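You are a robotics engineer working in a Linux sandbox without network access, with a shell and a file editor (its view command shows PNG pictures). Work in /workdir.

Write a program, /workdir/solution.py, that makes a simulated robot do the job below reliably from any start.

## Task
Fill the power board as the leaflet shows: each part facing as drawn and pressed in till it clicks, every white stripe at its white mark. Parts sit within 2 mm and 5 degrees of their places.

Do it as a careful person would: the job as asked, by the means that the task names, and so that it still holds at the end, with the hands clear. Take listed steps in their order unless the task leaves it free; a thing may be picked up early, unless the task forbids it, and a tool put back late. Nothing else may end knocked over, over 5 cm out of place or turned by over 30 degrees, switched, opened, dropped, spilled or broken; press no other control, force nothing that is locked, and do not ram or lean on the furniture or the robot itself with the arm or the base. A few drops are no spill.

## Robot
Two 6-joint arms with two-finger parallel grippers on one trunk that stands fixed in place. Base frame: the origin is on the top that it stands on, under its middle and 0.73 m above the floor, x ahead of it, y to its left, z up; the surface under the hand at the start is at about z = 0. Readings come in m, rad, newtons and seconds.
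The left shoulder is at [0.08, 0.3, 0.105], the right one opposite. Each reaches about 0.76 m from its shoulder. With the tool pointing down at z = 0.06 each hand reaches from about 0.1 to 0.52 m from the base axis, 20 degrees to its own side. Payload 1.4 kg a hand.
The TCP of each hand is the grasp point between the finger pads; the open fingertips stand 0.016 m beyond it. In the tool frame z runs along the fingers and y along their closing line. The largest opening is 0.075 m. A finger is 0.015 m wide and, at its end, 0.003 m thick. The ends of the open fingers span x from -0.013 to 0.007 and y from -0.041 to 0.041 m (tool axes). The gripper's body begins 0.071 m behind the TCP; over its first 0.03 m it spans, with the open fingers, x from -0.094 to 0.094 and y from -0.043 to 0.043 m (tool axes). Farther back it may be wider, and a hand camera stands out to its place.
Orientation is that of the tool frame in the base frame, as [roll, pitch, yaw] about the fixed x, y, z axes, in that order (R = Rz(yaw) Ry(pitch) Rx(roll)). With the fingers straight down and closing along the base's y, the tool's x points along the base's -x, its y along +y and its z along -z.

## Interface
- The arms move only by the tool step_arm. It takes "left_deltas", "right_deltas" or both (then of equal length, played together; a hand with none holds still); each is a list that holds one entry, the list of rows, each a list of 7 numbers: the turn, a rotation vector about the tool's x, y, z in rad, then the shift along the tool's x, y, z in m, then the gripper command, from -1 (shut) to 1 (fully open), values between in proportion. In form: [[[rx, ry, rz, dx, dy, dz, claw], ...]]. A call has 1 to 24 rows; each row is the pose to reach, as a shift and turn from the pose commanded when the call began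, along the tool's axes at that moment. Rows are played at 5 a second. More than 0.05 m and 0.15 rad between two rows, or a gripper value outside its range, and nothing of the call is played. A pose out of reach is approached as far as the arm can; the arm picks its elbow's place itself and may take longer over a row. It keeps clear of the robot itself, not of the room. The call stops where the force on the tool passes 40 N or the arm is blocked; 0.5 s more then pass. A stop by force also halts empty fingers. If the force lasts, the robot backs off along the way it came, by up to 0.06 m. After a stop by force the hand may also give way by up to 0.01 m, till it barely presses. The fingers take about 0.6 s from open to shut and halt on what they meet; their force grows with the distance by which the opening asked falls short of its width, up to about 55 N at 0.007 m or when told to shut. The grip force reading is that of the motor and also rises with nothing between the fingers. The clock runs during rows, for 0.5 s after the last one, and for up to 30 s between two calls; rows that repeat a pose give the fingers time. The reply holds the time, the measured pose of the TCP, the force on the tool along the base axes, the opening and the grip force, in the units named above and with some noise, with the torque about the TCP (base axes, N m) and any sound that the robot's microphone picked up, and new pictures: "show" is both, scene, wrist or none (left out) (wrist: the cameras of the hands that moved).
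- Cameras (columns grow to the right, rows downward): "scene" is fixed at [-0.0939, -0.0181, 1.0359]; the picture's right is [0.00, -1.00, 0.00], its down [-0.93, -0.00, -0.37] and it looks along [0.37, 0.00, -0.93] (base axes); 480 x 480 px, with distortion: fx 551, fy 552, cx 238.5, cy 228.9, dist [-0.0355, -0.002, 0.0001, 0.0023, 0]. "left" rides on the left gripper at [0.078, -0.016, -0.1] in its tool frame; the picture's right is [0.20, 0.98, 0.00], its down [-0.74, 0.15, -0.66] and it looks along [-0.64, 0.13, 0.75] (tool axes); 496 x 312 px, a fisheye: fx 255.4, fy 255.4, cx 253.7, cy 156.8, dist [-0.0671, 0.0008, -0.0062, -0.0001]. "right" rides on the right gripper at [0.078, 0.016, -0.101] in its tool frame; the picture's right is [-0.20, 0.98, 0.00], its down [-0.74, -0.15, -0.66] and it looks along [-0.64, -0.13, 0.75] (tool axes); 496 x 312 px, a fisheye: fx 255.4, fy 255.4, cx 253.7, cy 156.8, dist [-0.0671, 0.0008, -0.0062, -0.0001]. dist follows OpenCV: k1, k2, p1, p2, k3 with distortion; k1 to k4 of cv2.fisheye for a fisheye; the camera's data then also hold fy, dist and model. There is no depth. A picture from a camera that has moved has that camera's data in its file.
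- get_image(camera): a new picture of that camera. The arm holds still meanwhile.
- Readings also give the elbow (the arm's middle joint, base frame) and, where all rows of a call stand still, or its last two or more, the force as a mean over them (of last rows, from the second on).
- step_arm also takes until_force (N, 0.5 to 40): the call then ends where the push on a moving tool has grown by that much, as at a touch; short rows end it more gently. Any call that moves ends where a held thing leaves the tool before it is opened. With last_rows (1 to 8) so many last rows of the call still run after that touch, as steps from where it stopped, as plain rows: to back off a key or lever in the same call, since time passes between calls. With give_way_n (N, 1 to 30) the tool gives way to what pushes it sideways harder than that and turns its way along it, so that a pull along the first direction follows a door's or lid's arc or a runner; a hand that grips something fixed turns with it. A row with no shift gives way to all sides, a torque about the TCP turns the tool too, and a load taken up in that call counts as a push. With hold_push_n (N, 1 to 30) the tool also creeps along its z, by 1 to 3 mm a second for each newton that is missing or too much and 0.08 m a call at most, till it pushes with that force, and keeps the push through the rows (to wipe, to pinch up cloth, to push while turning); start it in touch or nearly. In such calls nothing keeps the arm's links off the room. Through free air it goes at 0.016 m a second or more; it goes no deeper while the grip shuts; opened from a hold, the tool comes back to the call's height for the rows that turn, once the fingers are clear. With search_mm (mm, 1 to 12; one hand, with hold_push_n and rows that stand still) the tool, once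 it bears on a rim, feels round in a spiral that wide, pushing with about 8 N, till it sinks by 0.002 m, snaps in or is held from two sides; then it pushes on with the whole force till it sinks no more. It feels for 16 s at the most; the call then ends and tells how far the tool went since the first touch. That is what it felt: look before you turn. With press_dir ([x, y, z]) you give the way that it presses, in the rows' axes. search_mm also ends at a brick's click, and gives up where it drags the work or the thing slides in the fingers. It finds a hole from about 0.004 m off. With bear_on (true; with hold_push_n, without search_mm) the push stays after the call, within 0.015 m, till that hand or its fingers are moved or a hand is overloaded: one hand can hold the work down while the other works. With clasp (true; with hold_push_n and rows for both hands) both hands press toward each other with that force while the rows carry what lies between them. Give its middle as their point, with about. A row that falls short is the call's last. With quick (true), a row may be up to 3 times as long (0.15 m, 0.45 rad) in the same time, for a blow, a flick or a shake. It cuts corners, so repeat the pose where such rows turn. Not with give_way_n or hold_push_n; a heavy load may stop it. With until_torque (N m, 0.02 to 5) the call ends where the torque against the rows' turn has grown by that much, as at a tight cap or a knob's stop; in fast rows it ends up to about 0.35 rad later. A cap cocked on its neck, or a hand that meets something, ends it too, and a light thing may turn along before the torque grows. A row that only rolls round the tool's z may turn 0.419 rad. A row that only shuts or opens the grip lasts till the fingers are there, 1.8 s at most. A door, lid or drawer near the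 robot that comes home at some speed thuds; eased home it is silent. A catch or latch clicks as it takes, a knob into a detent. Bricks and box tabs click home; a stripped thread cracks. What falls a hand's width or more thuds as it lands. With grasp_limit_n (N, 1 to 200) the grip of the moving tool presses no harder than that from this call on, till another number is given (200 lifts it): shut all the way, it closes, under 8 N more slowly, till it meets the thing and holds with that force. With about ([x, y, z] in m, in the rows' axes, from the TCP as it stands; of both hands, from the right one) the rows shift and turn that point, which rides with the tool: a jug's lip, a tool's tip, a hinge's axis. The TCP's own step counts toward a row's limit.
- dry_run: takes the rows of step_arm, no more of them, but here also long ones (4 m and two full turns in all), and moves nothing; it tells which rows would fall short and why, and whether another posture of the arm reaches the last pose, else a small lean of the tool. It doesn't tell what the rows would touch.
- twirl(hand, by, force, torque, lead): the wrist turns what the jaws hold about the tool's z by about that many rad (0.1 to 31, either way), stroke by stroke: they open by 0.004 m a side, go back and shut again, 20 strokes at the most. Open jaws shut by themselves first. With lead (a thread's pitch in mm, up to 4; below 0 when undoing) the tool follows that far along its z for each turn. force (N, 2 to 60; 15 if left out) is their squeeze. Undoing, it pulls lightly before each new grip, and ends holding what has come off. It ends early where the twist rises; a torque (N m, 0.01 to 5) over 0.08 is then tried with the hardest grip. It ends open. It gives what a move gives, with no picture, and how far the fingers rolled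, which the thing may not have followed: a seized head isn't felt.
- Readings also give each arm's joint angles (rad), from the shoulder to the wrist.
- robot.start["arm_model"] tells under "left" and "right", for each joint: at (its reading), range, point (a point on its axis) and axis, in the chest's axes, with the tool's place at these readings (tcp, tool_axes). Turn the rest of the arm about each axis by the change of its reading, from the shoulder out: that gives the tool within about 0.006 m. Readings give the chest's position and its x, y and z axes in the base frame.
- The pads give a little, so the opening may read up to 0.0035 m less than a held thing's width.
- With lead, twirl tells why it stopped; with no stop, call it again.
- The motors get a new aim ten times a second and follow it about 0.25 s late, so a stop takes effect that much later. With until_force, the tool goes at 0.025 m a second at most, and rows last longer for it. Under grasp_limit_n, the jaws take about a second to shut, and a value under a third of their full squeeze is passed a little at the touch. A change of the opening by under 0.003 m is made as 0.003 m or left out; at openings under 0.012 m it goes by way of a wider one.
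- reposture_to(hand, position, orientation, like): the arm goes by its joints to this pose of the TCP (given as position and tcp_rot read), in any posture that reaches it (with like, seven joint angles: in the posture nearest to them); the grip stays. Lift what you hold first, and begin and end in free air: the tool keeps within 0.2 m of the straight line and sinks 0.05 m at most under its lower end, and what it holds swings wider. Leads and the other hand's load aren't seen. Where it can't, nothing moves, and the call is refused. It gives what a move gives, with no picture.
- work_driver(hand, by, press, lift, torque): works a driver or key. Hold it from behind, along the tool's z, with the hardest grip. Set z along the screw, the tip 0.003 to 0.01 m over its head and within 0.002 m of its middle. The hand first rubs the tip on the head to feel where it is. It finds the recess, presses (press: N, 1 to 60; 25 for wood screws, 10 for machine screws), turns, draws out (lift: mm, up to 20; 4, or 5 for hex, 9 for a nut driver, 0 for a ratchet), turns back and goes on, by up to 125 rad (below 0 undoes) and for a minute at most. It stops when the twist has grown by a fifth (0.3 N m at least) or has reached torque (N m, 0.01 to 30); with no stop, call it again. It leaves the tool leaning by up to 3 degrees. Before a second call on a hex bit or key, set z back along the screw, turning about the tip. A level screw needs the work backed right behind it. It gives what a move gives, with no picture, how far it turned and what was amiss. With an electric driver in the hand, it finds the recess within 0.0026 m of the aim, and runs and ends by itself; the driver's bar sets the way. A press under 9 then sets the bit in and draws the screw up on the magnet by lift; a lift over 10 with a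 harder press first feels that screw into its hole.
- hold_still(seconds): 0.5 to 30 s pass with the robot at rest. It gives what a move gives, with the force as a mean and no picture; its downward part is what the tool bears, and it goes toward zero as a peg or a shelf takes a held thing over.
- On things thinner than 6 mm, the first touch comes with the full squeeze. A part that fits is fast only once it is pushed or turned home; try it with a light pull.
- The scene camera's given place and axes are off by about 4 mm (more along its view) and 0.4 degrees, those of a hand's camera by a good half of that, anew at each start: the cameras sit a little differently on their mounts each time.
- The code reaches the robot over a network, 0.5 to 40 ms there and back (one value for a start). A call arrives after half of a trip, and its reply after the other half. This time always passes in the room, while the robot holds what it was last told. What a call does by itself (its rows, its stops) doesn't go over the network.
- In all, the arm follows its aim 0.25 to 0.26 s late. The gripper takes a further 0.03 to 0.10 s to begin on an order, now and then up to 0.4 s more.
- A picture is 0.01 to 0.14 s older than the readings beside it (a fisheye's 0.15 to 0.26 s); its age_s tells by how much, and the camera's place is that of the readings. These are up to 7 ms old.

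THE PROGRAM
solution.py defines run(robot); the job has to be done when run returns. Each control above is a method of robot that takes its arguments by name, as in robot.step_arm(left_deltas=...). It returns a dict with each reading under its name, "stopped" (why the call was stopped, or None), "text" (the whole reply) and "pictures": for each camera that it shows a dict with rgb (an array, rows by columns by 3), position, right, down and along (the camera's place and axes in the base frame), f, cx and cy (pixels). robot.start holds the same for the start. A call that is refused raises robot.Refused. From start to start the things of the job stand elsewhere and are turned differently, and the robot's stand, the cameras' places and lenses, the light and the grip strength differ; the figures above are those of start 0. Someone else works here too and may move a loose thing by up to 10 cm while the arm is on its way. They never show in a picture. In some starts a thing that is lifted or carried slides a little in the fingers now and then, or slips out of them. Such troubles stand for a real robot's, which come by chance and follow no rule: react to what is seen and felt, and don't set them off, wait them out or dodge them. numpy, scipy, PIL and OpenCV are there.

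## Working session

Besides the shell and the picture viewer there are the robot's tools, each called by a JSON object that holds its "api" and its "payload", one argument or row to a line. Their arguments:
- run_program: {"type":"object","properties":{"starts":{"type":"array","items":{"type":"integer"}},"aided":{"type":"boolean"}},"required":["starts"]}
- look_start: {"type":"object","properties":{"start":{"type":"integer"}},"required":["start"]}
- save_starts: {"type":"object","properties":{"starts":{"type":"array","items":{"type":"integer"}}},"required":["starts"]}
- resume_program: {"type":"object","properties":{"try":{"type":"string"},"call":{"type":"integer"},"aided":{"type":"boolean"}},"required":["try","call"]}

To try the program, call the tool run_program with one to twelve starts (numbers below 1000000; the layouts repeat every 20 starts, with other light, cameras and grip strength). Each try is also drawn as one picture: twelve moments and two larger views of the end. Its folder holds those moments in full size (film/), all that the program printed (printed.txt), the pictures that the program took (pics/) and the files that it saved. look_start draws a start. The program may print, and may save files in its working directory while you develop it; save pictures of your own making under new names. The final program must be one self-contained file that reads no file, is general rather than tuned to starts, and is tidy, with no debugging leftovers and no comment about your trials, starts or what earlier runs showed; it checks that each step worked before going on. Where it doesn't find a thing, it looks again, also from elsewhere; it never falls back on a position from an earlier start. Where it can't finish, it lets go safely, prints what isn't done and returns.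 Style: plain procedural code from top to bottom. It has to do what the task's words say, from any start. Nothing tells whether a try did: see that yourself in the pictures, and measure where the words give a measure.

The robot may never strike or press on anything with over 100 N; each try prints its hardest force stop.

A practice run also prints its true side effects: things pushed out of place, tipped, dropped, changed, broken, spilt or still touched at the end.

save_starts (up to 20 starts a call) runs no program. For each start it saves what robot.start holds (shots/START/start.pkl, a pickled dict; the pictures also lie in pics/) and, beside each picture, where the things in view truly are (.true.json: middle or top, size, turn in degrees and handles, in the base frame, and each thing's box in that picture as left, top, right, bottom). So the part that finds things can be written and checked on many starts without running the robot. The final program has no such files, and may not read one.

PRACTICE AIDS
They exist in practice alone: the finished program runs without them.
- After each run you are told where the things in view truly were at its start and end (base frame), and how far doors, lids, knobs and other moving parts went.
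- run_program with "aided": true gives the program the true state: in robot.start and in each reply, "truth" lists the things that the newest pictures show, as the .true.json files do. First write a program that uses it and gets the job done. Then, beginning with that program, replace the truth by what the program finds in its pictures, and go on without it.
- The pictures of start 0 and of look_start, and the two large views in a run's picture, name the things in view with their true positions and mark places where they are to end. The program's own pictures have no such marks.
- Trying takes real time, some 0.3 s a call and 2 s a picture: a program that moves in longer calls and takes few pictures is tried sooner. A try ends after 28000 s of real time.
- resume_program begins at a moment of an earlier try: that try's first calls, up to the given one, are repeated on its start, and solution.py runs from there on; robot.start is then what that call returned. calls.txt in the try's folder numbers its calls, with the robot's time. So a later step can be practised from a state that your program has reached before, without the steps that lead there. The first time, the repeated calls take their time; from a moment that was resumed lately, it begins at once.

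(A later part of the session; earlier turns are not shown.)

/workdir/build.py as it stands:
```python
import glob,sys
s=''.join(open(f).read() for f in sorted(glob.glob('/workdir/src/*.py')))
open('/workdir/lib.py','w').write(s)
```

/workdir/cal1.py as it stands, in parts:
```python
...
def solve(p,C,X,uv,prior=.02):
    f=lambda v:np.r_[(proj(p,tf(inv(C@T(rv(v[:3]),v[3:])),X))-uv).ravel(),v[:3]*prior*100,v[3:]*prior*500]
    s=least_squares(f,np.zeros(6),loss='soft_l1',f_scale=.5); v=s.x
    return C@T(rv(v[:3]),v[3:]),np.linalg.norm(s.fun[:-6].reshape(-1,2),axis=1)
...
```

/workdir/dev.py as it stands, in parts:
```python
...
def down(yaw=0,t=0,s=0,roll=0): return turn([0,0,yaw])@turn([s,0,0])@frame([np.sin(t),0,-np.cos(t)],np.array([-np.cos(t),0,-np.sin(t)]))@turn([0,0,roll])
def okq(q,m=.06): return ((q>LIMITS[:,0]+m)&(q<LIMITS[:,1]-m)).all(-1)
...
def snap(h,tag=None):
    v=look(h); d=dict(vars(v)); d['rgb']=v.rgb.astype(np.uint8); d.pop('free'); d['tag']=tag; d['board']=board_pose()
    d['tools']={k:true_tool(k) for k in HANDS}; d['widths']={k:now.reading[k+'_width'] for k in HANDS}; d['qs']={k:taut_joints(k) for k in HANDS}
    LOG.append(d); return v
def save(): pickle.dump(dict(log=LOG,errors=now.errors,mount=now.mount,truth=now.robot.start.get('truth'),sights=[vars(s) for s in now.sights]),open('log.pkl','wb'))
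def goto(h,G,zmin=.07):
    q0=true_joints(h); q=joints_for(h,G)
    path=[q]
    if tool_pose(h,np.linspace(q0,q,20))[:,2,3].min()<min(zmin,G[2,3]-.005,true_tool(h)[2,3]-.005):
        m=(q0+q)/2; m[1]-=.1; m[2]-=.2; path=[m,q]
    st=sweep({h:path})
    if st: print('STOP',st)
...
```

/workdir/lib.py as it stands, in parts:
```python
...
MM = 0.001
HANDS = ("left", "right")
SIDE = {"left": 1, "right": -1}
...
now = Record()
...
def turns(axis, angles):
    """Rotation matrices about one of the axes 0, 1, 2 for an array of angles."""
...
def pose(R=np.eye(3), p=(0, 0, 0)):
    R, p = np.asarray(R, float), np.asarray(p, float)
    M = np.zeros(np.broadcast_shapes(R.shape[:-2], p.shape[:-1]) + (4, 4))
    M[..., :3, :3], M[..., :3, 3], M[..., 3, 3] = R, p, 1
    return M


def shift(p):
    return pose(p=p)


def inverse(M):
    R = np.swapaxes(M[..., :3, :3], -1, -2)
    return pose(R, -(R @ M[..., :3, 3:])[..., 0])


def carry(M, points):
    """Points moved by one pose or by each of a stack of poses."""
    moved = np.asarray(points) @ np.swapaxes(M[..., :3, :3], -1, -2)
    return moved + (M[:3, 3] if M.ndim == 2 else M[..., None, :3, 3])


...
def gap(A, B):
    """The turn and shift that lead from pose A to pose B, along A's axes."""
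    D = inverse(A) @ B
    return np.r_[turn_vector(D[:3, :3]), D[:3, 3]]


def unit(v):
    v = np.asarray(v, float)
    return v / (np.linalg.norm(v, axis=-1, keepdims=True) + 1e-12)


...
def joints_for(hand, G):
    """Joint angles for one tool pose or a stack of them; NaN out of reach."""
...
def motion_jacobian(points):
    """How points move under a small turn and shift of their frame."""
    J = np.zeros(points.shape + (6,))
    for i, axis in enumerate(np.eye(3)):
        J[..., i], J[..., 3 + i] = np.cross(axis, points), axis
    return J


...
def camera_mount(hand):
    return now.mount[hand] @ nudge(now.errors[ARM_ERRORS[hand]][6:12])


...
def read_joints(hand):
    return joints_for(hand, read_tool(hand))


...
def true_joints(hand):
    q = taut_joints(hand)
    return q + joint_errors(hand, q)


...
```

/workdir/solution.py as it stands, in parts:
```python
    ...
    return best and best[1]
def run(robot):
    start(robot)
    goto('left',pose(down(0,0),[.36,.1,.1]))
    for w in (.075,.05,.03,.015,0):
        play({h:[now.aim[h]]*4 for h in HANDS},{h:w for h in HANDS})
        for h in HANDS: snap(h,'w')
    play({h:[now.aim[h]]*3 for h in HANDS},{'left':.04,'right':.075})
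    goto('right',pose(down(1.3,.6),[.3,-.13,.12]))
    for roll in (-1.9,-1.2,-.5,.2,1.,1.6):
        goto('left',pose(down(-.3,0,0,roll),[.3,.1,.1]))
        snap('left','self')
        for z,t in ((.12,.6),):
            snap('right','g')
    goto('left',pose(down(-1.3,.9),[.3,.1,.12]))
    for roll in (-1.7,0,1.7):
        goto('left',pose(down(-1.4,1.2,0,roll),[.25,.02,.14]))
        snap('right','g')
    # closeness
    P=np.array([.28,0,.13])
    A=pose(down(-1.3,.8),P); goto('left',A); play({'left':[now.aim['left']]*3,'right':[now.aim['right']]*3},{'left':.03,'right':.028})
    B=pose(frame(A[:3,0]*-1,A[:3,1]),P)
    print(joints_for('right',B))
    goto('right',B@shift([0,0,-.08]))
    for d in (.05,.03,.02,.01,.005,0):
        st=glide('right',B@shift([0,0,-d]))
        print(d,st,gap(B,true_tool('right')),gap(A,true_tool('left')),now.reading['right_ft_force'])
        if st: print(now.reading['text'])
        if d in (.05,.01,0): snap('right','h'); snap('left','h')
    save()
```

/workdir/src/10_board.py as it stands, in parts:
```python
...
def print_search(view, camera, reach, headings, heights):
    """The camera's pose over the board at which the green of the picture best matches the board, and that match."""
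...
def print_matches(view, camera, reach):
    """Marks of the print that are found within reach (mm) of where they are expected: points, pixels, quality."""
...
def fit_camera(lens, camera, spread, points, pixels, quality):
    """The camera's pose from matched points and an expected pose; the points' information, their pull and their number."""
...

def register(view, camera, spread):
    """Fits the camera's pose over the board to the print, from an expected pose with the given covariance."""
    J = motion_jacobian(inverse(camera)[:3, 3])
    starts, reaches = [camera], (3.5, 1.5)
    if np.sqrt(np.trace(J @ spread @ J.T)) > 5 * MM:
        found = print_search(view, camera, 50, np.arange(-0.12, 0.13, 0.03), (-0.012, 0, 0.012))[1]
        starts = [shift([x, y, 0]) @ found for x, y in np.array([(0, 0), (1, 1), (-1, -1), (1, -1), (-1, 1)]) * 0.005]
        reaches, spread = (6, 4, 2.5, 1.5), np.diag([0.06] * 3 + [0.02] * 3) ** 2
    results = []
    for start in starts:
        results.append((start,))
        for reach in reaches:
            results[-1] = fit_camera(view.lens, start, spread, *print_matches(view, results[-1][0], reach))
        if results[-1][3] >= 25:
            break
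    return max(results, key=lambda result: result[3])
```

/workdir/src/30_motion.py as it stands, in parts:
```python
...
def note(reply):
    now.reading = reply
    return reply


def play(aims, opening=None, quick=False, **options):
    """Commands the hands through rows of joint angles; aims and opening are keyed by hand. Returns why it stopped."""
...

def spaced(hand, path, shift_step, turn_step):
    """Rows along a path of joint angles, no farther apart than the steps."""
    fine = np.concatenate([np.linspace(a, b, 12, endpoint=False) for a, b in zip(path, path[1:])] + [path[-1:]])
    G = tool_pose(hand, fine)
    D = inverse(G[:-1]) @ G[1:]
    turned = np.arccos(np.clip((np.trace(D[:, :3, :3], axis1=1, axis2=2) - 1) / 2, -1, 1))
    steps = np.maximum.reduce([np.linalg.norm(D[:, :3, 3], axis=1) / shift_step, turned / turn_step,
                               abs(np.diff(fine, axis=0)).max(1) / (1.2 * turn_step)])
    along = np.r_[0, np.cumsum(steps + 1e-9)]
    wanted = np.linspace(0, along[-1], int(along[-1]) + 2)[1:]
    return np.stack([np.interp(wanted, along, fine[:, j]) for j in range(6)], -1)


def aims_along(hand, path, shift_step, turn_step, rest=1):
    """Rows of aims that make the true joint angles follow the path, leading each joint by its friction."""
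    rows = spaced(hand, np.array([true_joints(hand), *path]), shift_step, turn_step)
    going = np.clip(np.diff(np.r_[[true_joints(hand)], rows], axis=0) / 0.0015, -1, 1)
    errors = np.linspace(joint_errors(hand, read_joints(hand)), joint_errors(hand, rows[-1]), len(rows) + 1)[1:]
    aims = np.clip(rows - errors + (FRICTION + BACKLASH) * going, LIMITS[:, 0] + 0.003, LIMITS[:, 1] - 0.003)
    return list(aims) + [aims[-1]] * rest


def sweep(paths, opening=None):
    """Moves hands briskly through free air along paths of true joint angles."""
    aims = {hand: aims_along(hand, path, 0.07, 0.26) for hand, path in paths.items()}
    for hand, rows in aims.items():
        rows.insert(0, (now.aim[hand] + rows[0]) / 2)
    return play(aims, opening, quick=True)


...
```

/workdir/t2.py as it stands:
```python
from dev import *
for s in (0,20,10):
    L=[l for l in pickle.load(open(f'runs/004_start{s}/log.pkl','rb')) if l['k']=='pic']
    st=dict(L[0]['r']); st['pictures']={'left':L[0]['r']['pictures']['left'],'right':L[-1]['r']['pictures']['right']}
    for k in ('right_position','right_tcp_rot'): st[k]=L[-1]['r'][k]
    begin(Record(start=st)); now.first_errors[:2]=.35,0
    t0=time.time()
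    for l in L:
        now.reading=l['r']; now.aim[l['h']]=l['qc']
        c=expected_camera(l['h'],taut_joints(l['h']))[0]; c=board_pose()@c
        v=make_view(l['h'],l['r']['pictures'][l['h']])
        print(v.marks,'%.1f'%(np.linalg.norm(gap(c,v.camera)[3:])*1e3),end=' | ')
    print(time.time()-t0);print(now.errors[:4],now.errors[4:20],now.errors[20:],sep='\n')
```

```bash
cd /workdir; python3 - <<'EOF'
s=open('src/10_board.py').read()
i=s.index("def register(")
s=s[:i]+'''def register(view, camera, spread):
    """Fits the camera's pose over the board to the print, from an expected pose with the given covariance."""
    J = motion_jacobian(inverse(camera)[:3, 3])
    doubt = np.sqrt(np.trace(J @ spread @ J.T)) / MM
    starts, reaches, leeway = [camera], (3.5, 1.5), spread
    if doubt > 4:
        reach = 2 * int(min(doubt + 4, 25))
        found = print_search(view, camera, reach, np.arange(-2, 3) * reach / 1200, np.array([-1, 0, 1]) * reach / 4000)[1]
        around = np.array([(0, 0, 0), (1, 1, 0), (-1, -1, 0), (1, -1, 0), (-1, 1, 0)]) * 0.006
        starts = [shift(step) @ start for step in around for start in (found, camera)]
        reaches, leeway = (6, 4, 2.5, 1.5), np.diag([0.06] * 3 + [0.02] * 3) ** 2
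    best = camera, np.zeros((6, 6)), np.zeros(6), 0
    for start in starts:
        result = (start,)
        for reach in reaches:
            result = fit_camera(view.lens, start, leeway, *print_matches(view, result[0], reach))
        miss = gap(camera, result[0])
        if result[3] > best[3] and miss @ np.linalg.solve(spread, miss) < 150 and (doubt <= 4 or result[3] >= 18):
            best = result
        if best[3] >= 30:
            break
    return best
'''
open('src/10_board.py','w').write(s)
s=open('src/30_motion.py').read()
s=s.replace("aims_along(hand, path, 0.07, 0.26) for","aims_along(hand, path, 0.07, 0.26, 2) for")
open('src/30_motion.py','w').write(s)
s=open('solution.py').read()
s=s.replace("A[:3,0]*-1","A[:3,0]").replace("def run(robot):\n    start(robot)","""def run(robot):
    try: run2(robot)
    finally: save()
def run2(robot):
    start(robot)
    for rest in (0,1,2,3):
      for G in (pose(down(-.8,.3,0,1.),[.36,.1,.12]),pose(down(0,0),[.3,.3,.1])):
        play({'left':aims_along('left',[joints_for('left',G)],.07,.26,rest)},quick=True)
        q=read_joints('left'); note(robot.hold_still(seconds=.5)); print(rest,(read_joints('left')-q)*1000,(true_joints('left')-joints_for('left',G))*1000)""")
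open('solution.py','w').write(s)
EOF
python3 build.py; python3 t2.py | grep '|'
```

```text
66 7.2 | 73 5.6 | 61 0.6 | 64 0.8 | 64 1.0 | 56 3.9 | 66 0.6 | 64 0.3 | 67 1.1 | 59 1.0 | 66 0.3 | 71 0.9 | 69 0.6 | 59 1.1 | 55 5.5 | 51 2.1 | 52 3.3 | 56 0.8 | 56 0.6 | 50 0.2 | 54 0.7 | 50 0.7 | 55 0.5 | 47 0.6 | 52 0.5 | 48 0.2 | 55 0.7 | 63 1.0 | 4.519634485244751
53 7.8 | 50 1.1 | 53 4.5 | 52 0.7 | 53 0.9 | 61 1.2 | 43 0.9 | 54 0.7 | 54 1.9 | 56 1.1 | 64 0.9 | 47 0.3 | 50 0.3 | 53 0.9 | 65 6.9 | 68 4.1 | 57 1.0 | 62 1.4 | 67 0.7 | 61 0.6 | 58 0.5 | 58 0.7 | 55 0.9 | 51 2.0 | 54 0.8 | 65 0.7 | 62 0.7 | 53 0.5 | 3.905088424682617
46 6.1 | 46 2.3 | 59 4.2 | 46 5.1 | 52 3.9 | 64 0.3 | 60 0.5 | 60 1.8 | 59 1.4 | 53 0.6 | 60 0.6 | 54 1.2 | 58 0.3 | 57 1.0 | 62 2.6 | 58 1.0 | 61 1.1 | 60 2.8 | 48 0.8 | 60 1.8 | 59 0.7 | 66 1.0 | 55 0.4 | 36 1.8 | 47 1.0 | 56 0.7 | 56 0.9 | 48 1.2 | 4.4454216957092285
```

{"api": "run_program", "payload": {
  "starts": [0],
  "aided": true
}}

```text
start 0: the program ran to its end; ended at 123 s after 102 calls; force stops 0; side effects: none; picture: runs/006_start0/film.png
truly, at the start (base frame, m): striped capacitor middle [0.519, 0.27, 0.018], turned 100.0 degrees; striped capacitor middle [0.243, 0.341, 0.018], turned -178.0 degrees; striped capacitor middle [0.388, 0.305, 0.018], turned 48.0 degrees; board relay middle [0.465, 0.085, 0.008], turned -165.0 degrees; board relay middle [0.235, 0.142, 0.008], turned -107.0 degrees; ring choke middle [0.47, -0.06, 0.008], turned -154.0 degrees; finned rectifier middle [0.359, -0.29, 0.016], turned 151.0 degrees; board transformer middle [0.496, -0.326, 0.022], turned 3.0 degrees; terminal block middle [0.163, -0.032, 0.008], turned 64.0 degrees; cartridge fuse middle [0.206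, -0.041, 0.005], turned 95.0 degrees; cartridge fuse middle [0.135, -0.192, 0.005], turned 118.0 degrees; control card middle [0.166, -0.116, 0.006], turned -45.0 degrees; gas nozzle middle [0.36, 0.4, 0.039], turned -90.0 degrees; pink parts pad middle [0.363, 0.187, 0.006], turned -94.0 degrees; grey parts pad middle [0.35, -0.205, 0.011], turned -90.0 degrees; fan housing middle [0.36, -0.405, 0.021], turned -90.0 degrees
truly, at the end (base frame, m): striped capacitor middle [0.519, 0.27, 0.018], turned 100.0 degrees; striped capacitor middle [0.243, 0.341, 0.018], turned -178.0 degrees; striped capacitor middle [0.388, 0.305, 0.018], turned 48.0 degrees; board relay middle [0.465, 0.085, 0.008], turned -165.0 degrees; board relay middle [0.235, 0.142, 0.008], turned -107.0 degrees; ring choke middle [0.47, -0.06, 0.008], turned -154.0 degrees; finned rectifier middle [0.359, -0.29, 0.016], turned 151.0 degrees; board transformer middle [0.496, -0.326, 0.022], turned 3.0 degrees; terminal block middle [0.163, -0.032, 0.008], turned 64.0 degrees; cartridge fuse middle [0.206, -0.041, 0.005], turned 95.0 degrees; cartridge fuse middle [0.135, -0.192, 0.005], turned 118.0 degrees; control card middle [0.166, -0.116, 0.006], turned -45.0 degrees; grey parts pad middle [0.35, -0.205, 0.011], turned -90.0 degrees; pink parts pad middle [0.363, 0.187, 0.006], turned -94.0 degrees; power board leaflet middle [0.624, 0.0, 0.133], turned -90.0 degrees; fan housing middle [0.36, -0.405, 0.021], turned -90.0 degrees
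left 65 left 68 left 52 left 59 left 64 left 59 right 54 right 26 right 0 right 61 right 62 right 2 [ 0.3411  0.0036  0.0229  0.0147 -0.0157  0.0057  0.0029  0.0574 -0.     -0.0125 -0.0018 -0.0001 -0.0003  0.0005  0.0018 -0.0005  0.0005  0.007   0.0121  0.0183  0.0114 -0.0098  0.0241  0.0035
 -0.01    0.0166 -0.0097 -0.0005  0.0016 -0.0014  0.001   0.0017 -0.0014  0.0015  0.0066  0.0033]
0 [  1.7902   1.6787  -7.2097   0.9975   6.5883 -28.0148] [15.4049  8.6233 -4.835   7.5602  4.1884  0.5445]
0 [-1.5145  0.3667 -0.4609  6.2347 -0.2695 30.6221] [-10.0327   0.9      4.1542   2.2454   2.8337  -0.4169]
1 [-0.4489  0.4274 -0.3297 -0.6717 -0.7086 -9.4227] [ 8.5604  0.3036  7.6036  2.3738 -3.3609 -0.505 ]
1 [-0.1771 -0.7264  0.7575  0.0127  0.5596  9.9927] [-3.0513 -3.401   7.9049 -0.0925  3.2145  5.561 ]
2 [ 0.9463 -0.1881  0.3991 -1.0903  2.2368 -1.5552] [15.1326 -0.2431  3.863   6.5926 -2.73    1.1931]
2 [ 0.2178  0.7269 -0.5146  1.7952  0.0423  1.2173] [-13.9053  -1.6101   2.2903   5.679    4.8103  -0.6301]
3 [ 0.1096  0.1283 -0.363  -1.4802  0.2362 -1.6995] [14.7478  0.9838  9.138  -5.5042 -3.0996  2.0687]
3 [ 0.1069 -0.8337  0.0757  0.7624  0.1137  2.1038] [-15.7591  -0.0584   1.4614   4.9037   0.6727  -4.01  ]
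[ 0.7026 -0.0825  2.0934  0.7447  0.8857 -2.5706]
0.05 None [-0.0004 -0.0079  0.6959 -0.0112  0.0283 -0.048 ] [-0.001   0.0094 -0.0078  0.0024  0.0023  0.0021] [0.6, -0.6, 2.5]
0.03 None [-0.0078 -0.0076  0.6334 -0.0094  0.0275 -0.0267] [-0.0048  0.007  -0.0049  0.0015  0.0032  0.0013] [-0.5, 0.3, 1.2]
0.02 None [-0.0119 -0.0131  0.6102 -0.0103  0.0295 -0.0162] [-0.0043  0.009  -0.0062  0.0019  0.0032  0.0011] [-1.8, -1.6, -0.9]
0.01 None [-0.0212 -0.0004  0.5845 -0.0079  0.0311 -0.0089] [-0.0042  0.0331 -0.0136  0.0071  0.0022  0.0003] [-2.1, -3.1, 0.1]
0.005 None [-0.0176  0.0056  0.5692 -0.007   0.0298 -0.0058] [-0.0094  0.0445 -0.0171  0.0099  0.0031 -0.0007] [-2.1, -2.6, -0.5]
0 None [-0.0182  0.0043  0.5563 -0.006   0.0291 -0.001 ] [-0.0137  0.0646 -0.0231  0.0146  0.0034 -0.0015] [-3.2, -4.5, 0.0]
```

```bash
cd /workdir; cat > show.py <<'EOF'
import cv2,numpy as np
def sheet(ims,cols,name,scale=1,flip=False):
    ims=[np.ascontiguousarray(np.clip(i,0,255).astype(np.uint8)[::-1,::-1] if flip else np.clip(i,0,255).astype(np.uint8)) for i in ims]
    ims=[cv2.resize(i,None,fx=scale,fy=scale,interpolation=cv2.INTER_CUBIC) if scale!=1 else i for i in ims]
    h=max(i.shape[0] for i in ims);w=max(i.shape[1] for i in ims)
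    out=np.zeros((h*((len(ims)+cols-1)//cols),w*cols,3),np.uint8)
    for k,i in enumerate(ims): out[k//cols*h:k//cols*h+i.shape[0],k%cols*w:k%cols*w+i.shape[1]]=i
    cv2.imwrite('/workdir/v/'+name+'.png',out[...,::-1])
EOF
python3 -c "
from show import *
import pickle
L=pickle.load(open('runs/006_start0/log.pkl','rb'))['log']
sheet([l['rgb'] for l in L if l['tag']=='g']+[l['rgb'] for l in L if l['tag']=='h'][2:5],4,'a',1,True)
W=[l for l in L if l['tag']=='w']
print([(l['hand'],l['width']) for l in W])
sheet([W[i]['rgb'] for i in (0,4,8,1)],2,'b',2)
"
```

```text
[('left', 0.075), ('right', 0.075), ('left', 0.05), ('right', 0.05), ('left', 0.03), ('right', 0.03), ('left', 0.015), ('right', 0.015), ('left', 0.0), ('right', 0.0)]
```

View /workdir/v/a.png

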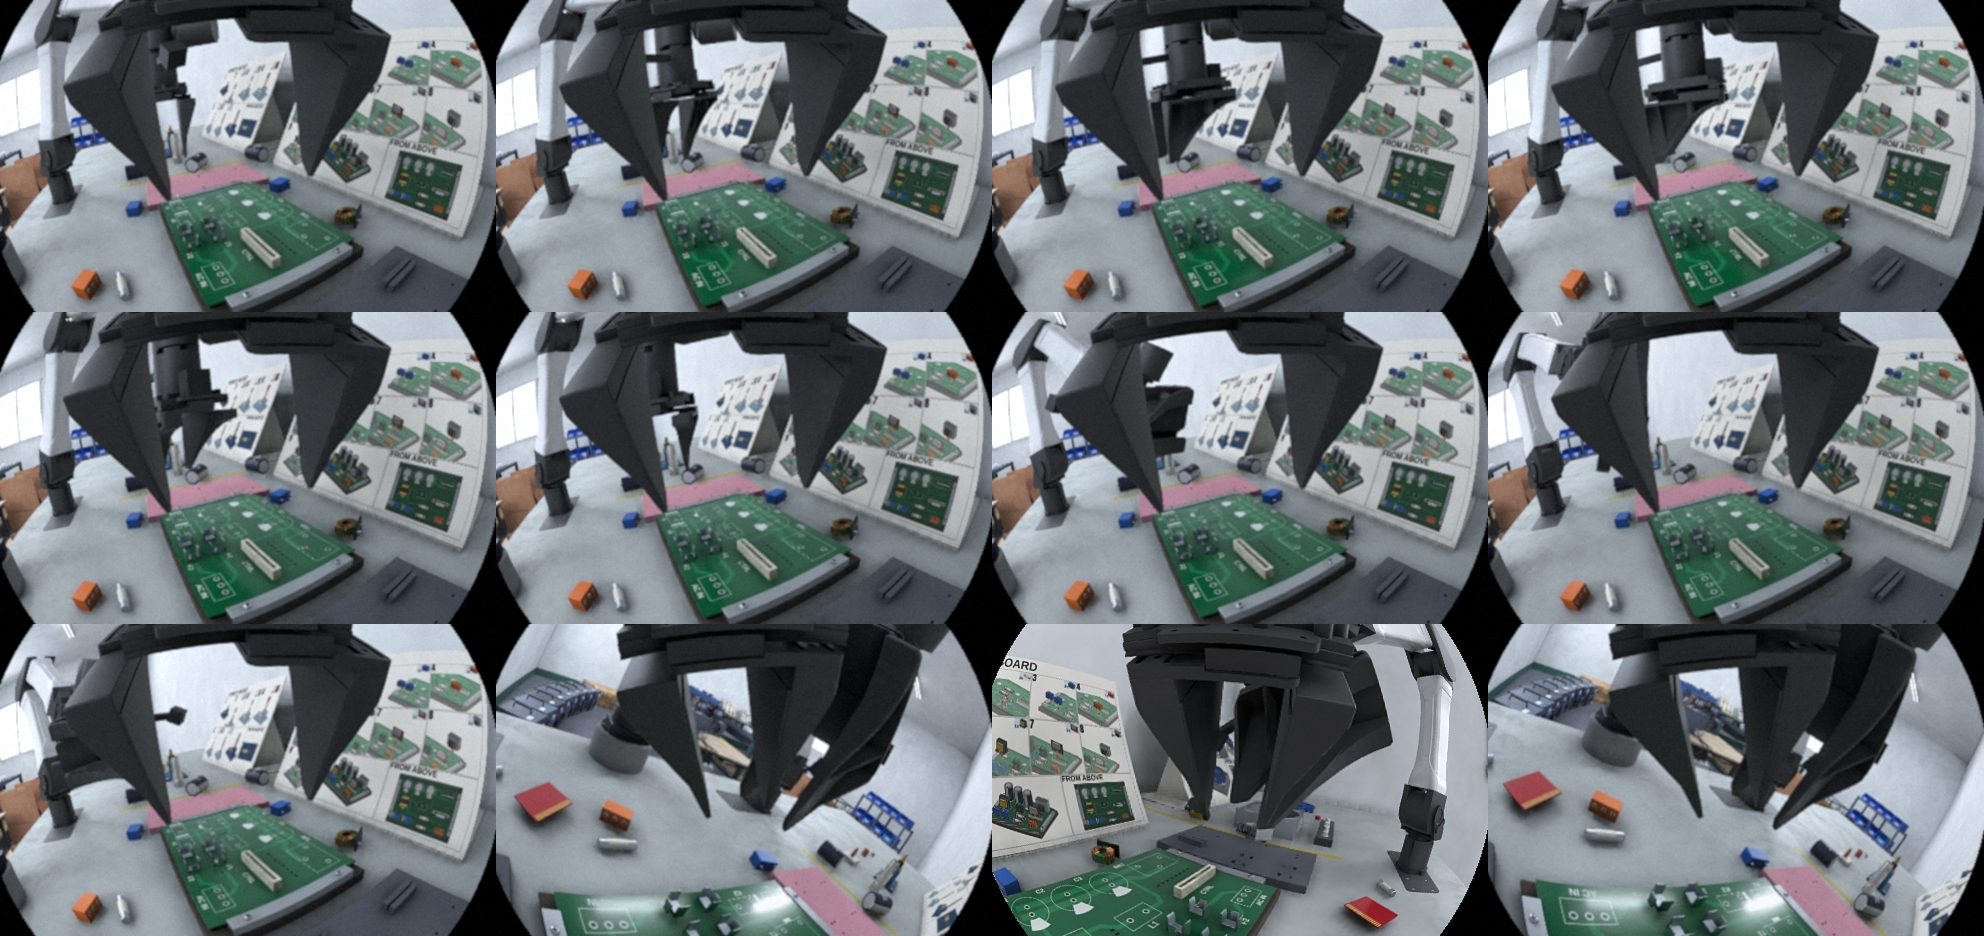

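View /workdir/v/b.png

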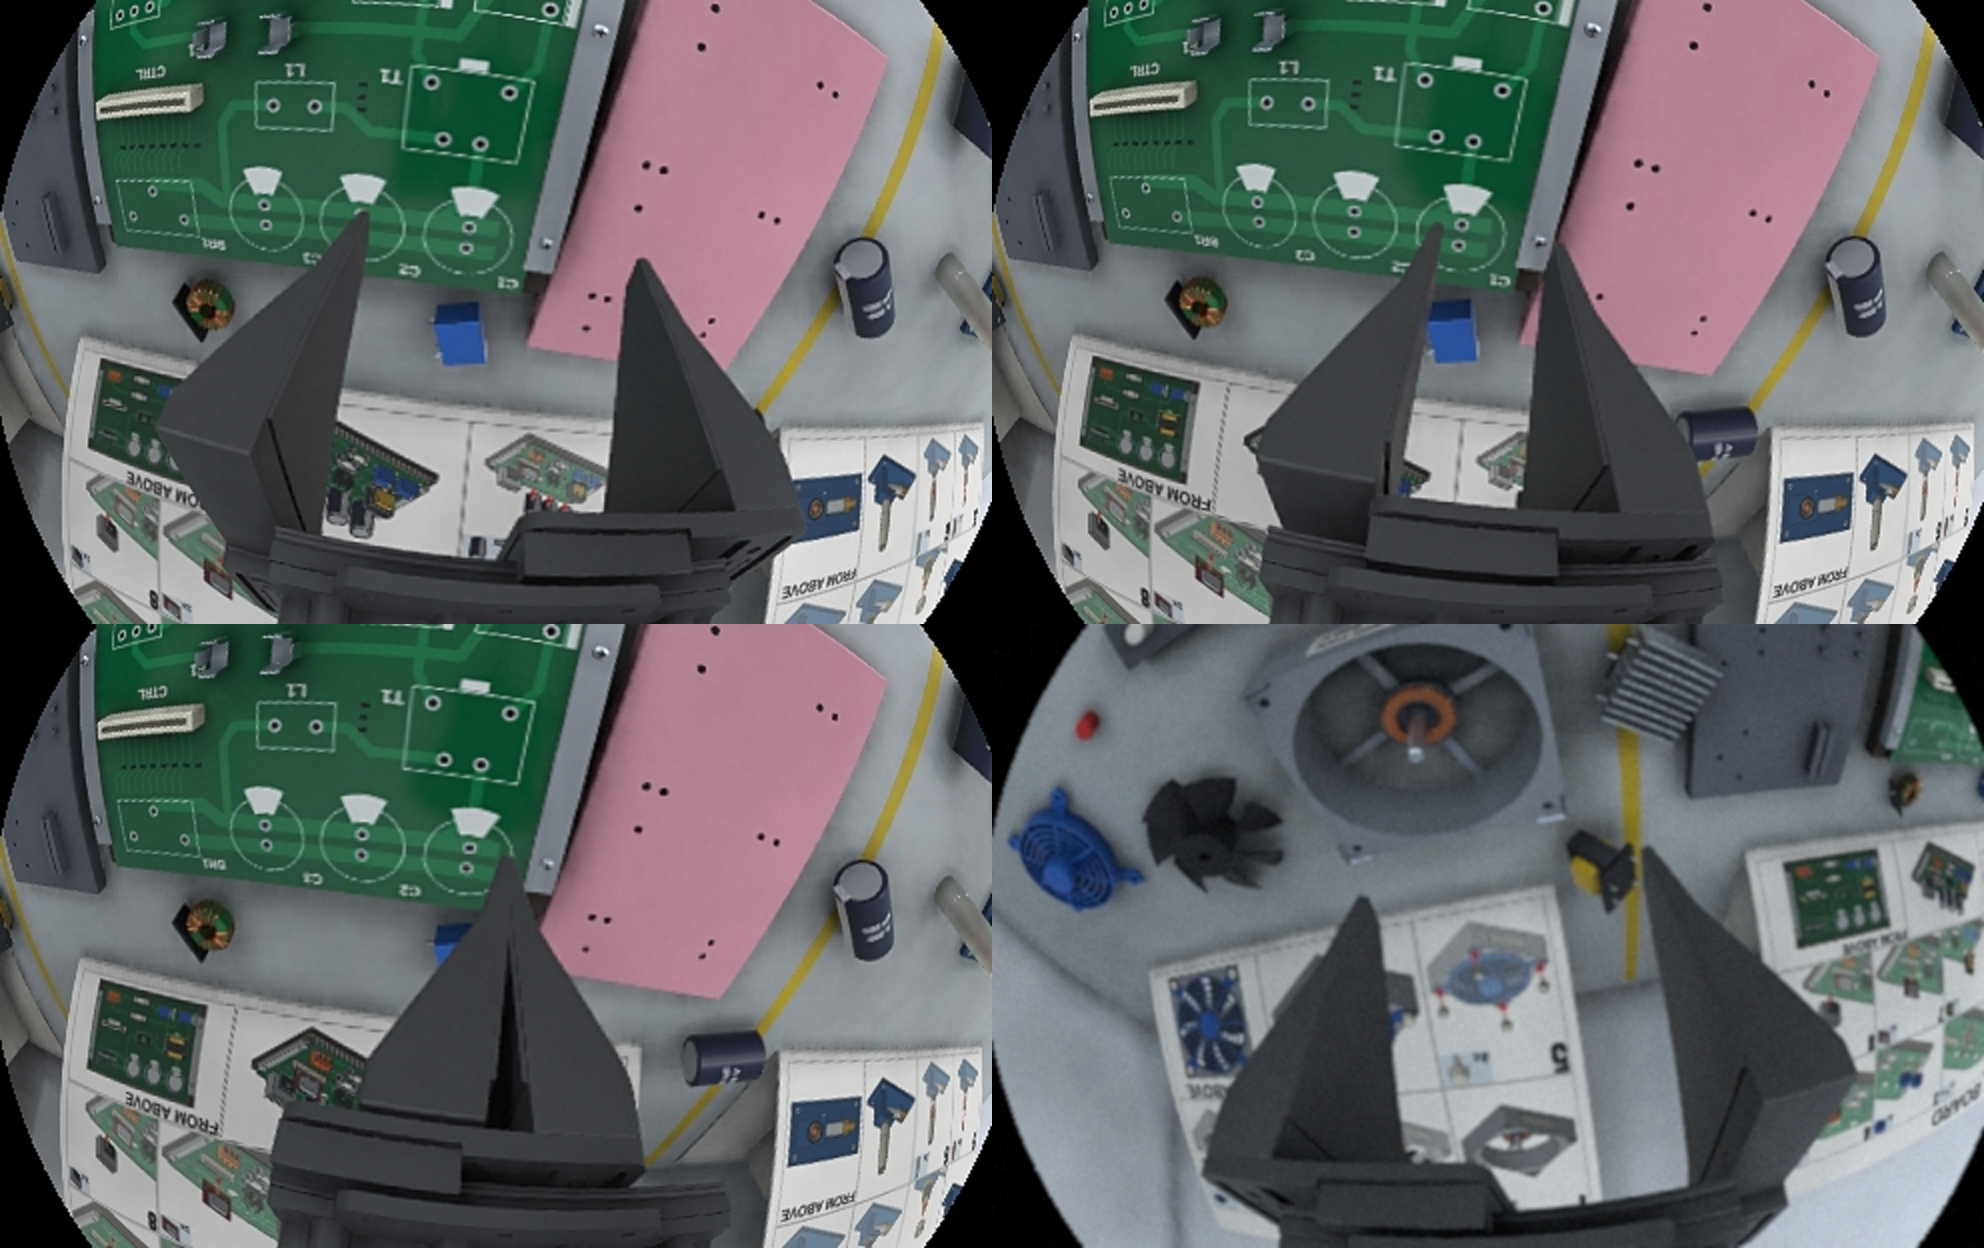

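```bash
cd /workdir; python3 - <<'EOF'
s=open('src/30_motion.py').read()
s=s.replace('''    wanted = np.linspace(0, along[-1], int(along[-1]) + 2)[1:]
''','''    pace = np.r_[0.5, np.ones(max(int(along[-1] - 0.3), 0)), 0.6, 0.2] if eased else np.ones(int(along[-1]) + 1)
    wanted = np.cumsum(pace) / pace.sum() * along[-1]
''')
s=s.replace("def spaced(hand, path, shift_step, turn_step):","def spaced(hand, path, shift_step, turn_step, eased):")
s=s.replace("def aims_along(hand, path, shift_step, turn_step, rest=1):","def aims_along(hand, path, shift_step, turn_step, rest=1, eased=True):").replace("*path]), shift_step, turn_step)","*path]), shift_step, turn_step, eased)")
s=s.replace('''    aims = {hand: aims_along(hand, path, 0.07, 0.26, 2) for hand, path in paths.items()}
    for hand, rows in aims.items():
        rows.insert(0, (now.aim[hand] + rows[0]) / 2)
    return play(aims, opening, quick=True)''','''    return play({hand: aims_along(hand, path, 0.07, 0.28) for hand, path in paths.items()}, opening, quick=True)''')
open('src/30_motion.py','w').write(s)
EOF
python3 build.py
cat >> dev.py <<'EOF'
def views_of(h,target,rng,d0,d1,n=4000,zmin=.06,off=(.1,.45)):
    hd=np.arctan2(target[1]-.3*SIDE[h],target[0]-.06)
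    R=turns(2,hd+np.zeros(n))@turns(0,rng.uniform(-1,1,n))@turns(1,-rng.uniform(-.6,1.2,n))@down()@turns(2,rng.uniform(-2,2,n))
    a=(R@camera_mount(h)[:3,:3]@unit(np.c_[rng.uniform(-.3,.3,n),-rng.uniform(*off,n),np.ones(n)])[...,None])[...,0]
    eye=target-a*rng.uniform(d0,d1,n)[:,None]
    G=pose(R,eye-R@camera_mount(h)[:3,3])
    P=carry(G,np.array([[0,.04,.016],[0,-.04,.016],[.1,0,-.1],[0,.09,-.07],[0,-.09,-.07],[-.09,.09,-.07],[-.09,-.09,-.07]]))
    ok=okq(joints_for(h,G),.08)&(P[...,2].min(1)>zmin)&((P[...,0]-.35*P[...,2]).max(1)<now.errors[0]+.17)&(np.hypot(P[...,0],P[...,1]).min(1)>.11)
    return G[ok],a[ok]
EOF
cat > solution.py <<'EOF'
import sys
sys.path.insert(0,'/workdir')
from dev import *
def run(robot):
    try: run2(robot)
    finally: save()
def run2(robot):
    start(robot)
    rng=np.random.default_rng(0)
    tr=robot.start['truth']
    if abs(tr[0]['centre'][0]-.519)<.001:
        c=np.array([.27,-.12,.17])
        for w in (.04,):
          play({h:[now.aim[h]]*3 for h in HANDS},{'left':.075,'right':w})
          G,a=views_of('left',c,rng,.22,.25,20000,.07,(.15,.25))
          for want in ([0,-1,-.1],[.3,-.8,-.6]):
            goto('left',G[np.argmax(a@unit(want))])
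            for t,s_ in ((0.1,0),(.7,0)):
              for roll in np.linspace(-1.95,1.95,9)*(1 if t<.5 else -1):
                R=down(.75,t,s_,roll); goto('right',pose(R,c-R@[-.03,0,-.06])); snap('left','g')
        return
    for h in HANDS:
        P=[x for x in tr[:12] if (x['centre'][1]>now.errors[1]*.3)==(h=='left')]
        P.sort(key=lambda x:np.arctan2(x['centre'][1]-.3*SIDE[h],x['centre'][0]))
        for x in P:
            G,a=views_of(h,np.array(x['centre']),rng,.11,.16,8000,max(.055,x['foot_top_z'][1]+.02))
            if not len(G): continue
            ch=[np.argmin(a[:,2])]
            for k in range(2): ch.append(np.argmin((a@a[ch].T).max(1)+(a[:,2]>-.55)))
            for i in sorted(ch,key=lambda i:joints_for(h,G[i])[5]):
                goto(h,G[i]); snap(h,x)
        goto(h,pose(down(0,.3),[.33,.36*SIDE[h],.15]))
EOF
```

```text
(no output)
```

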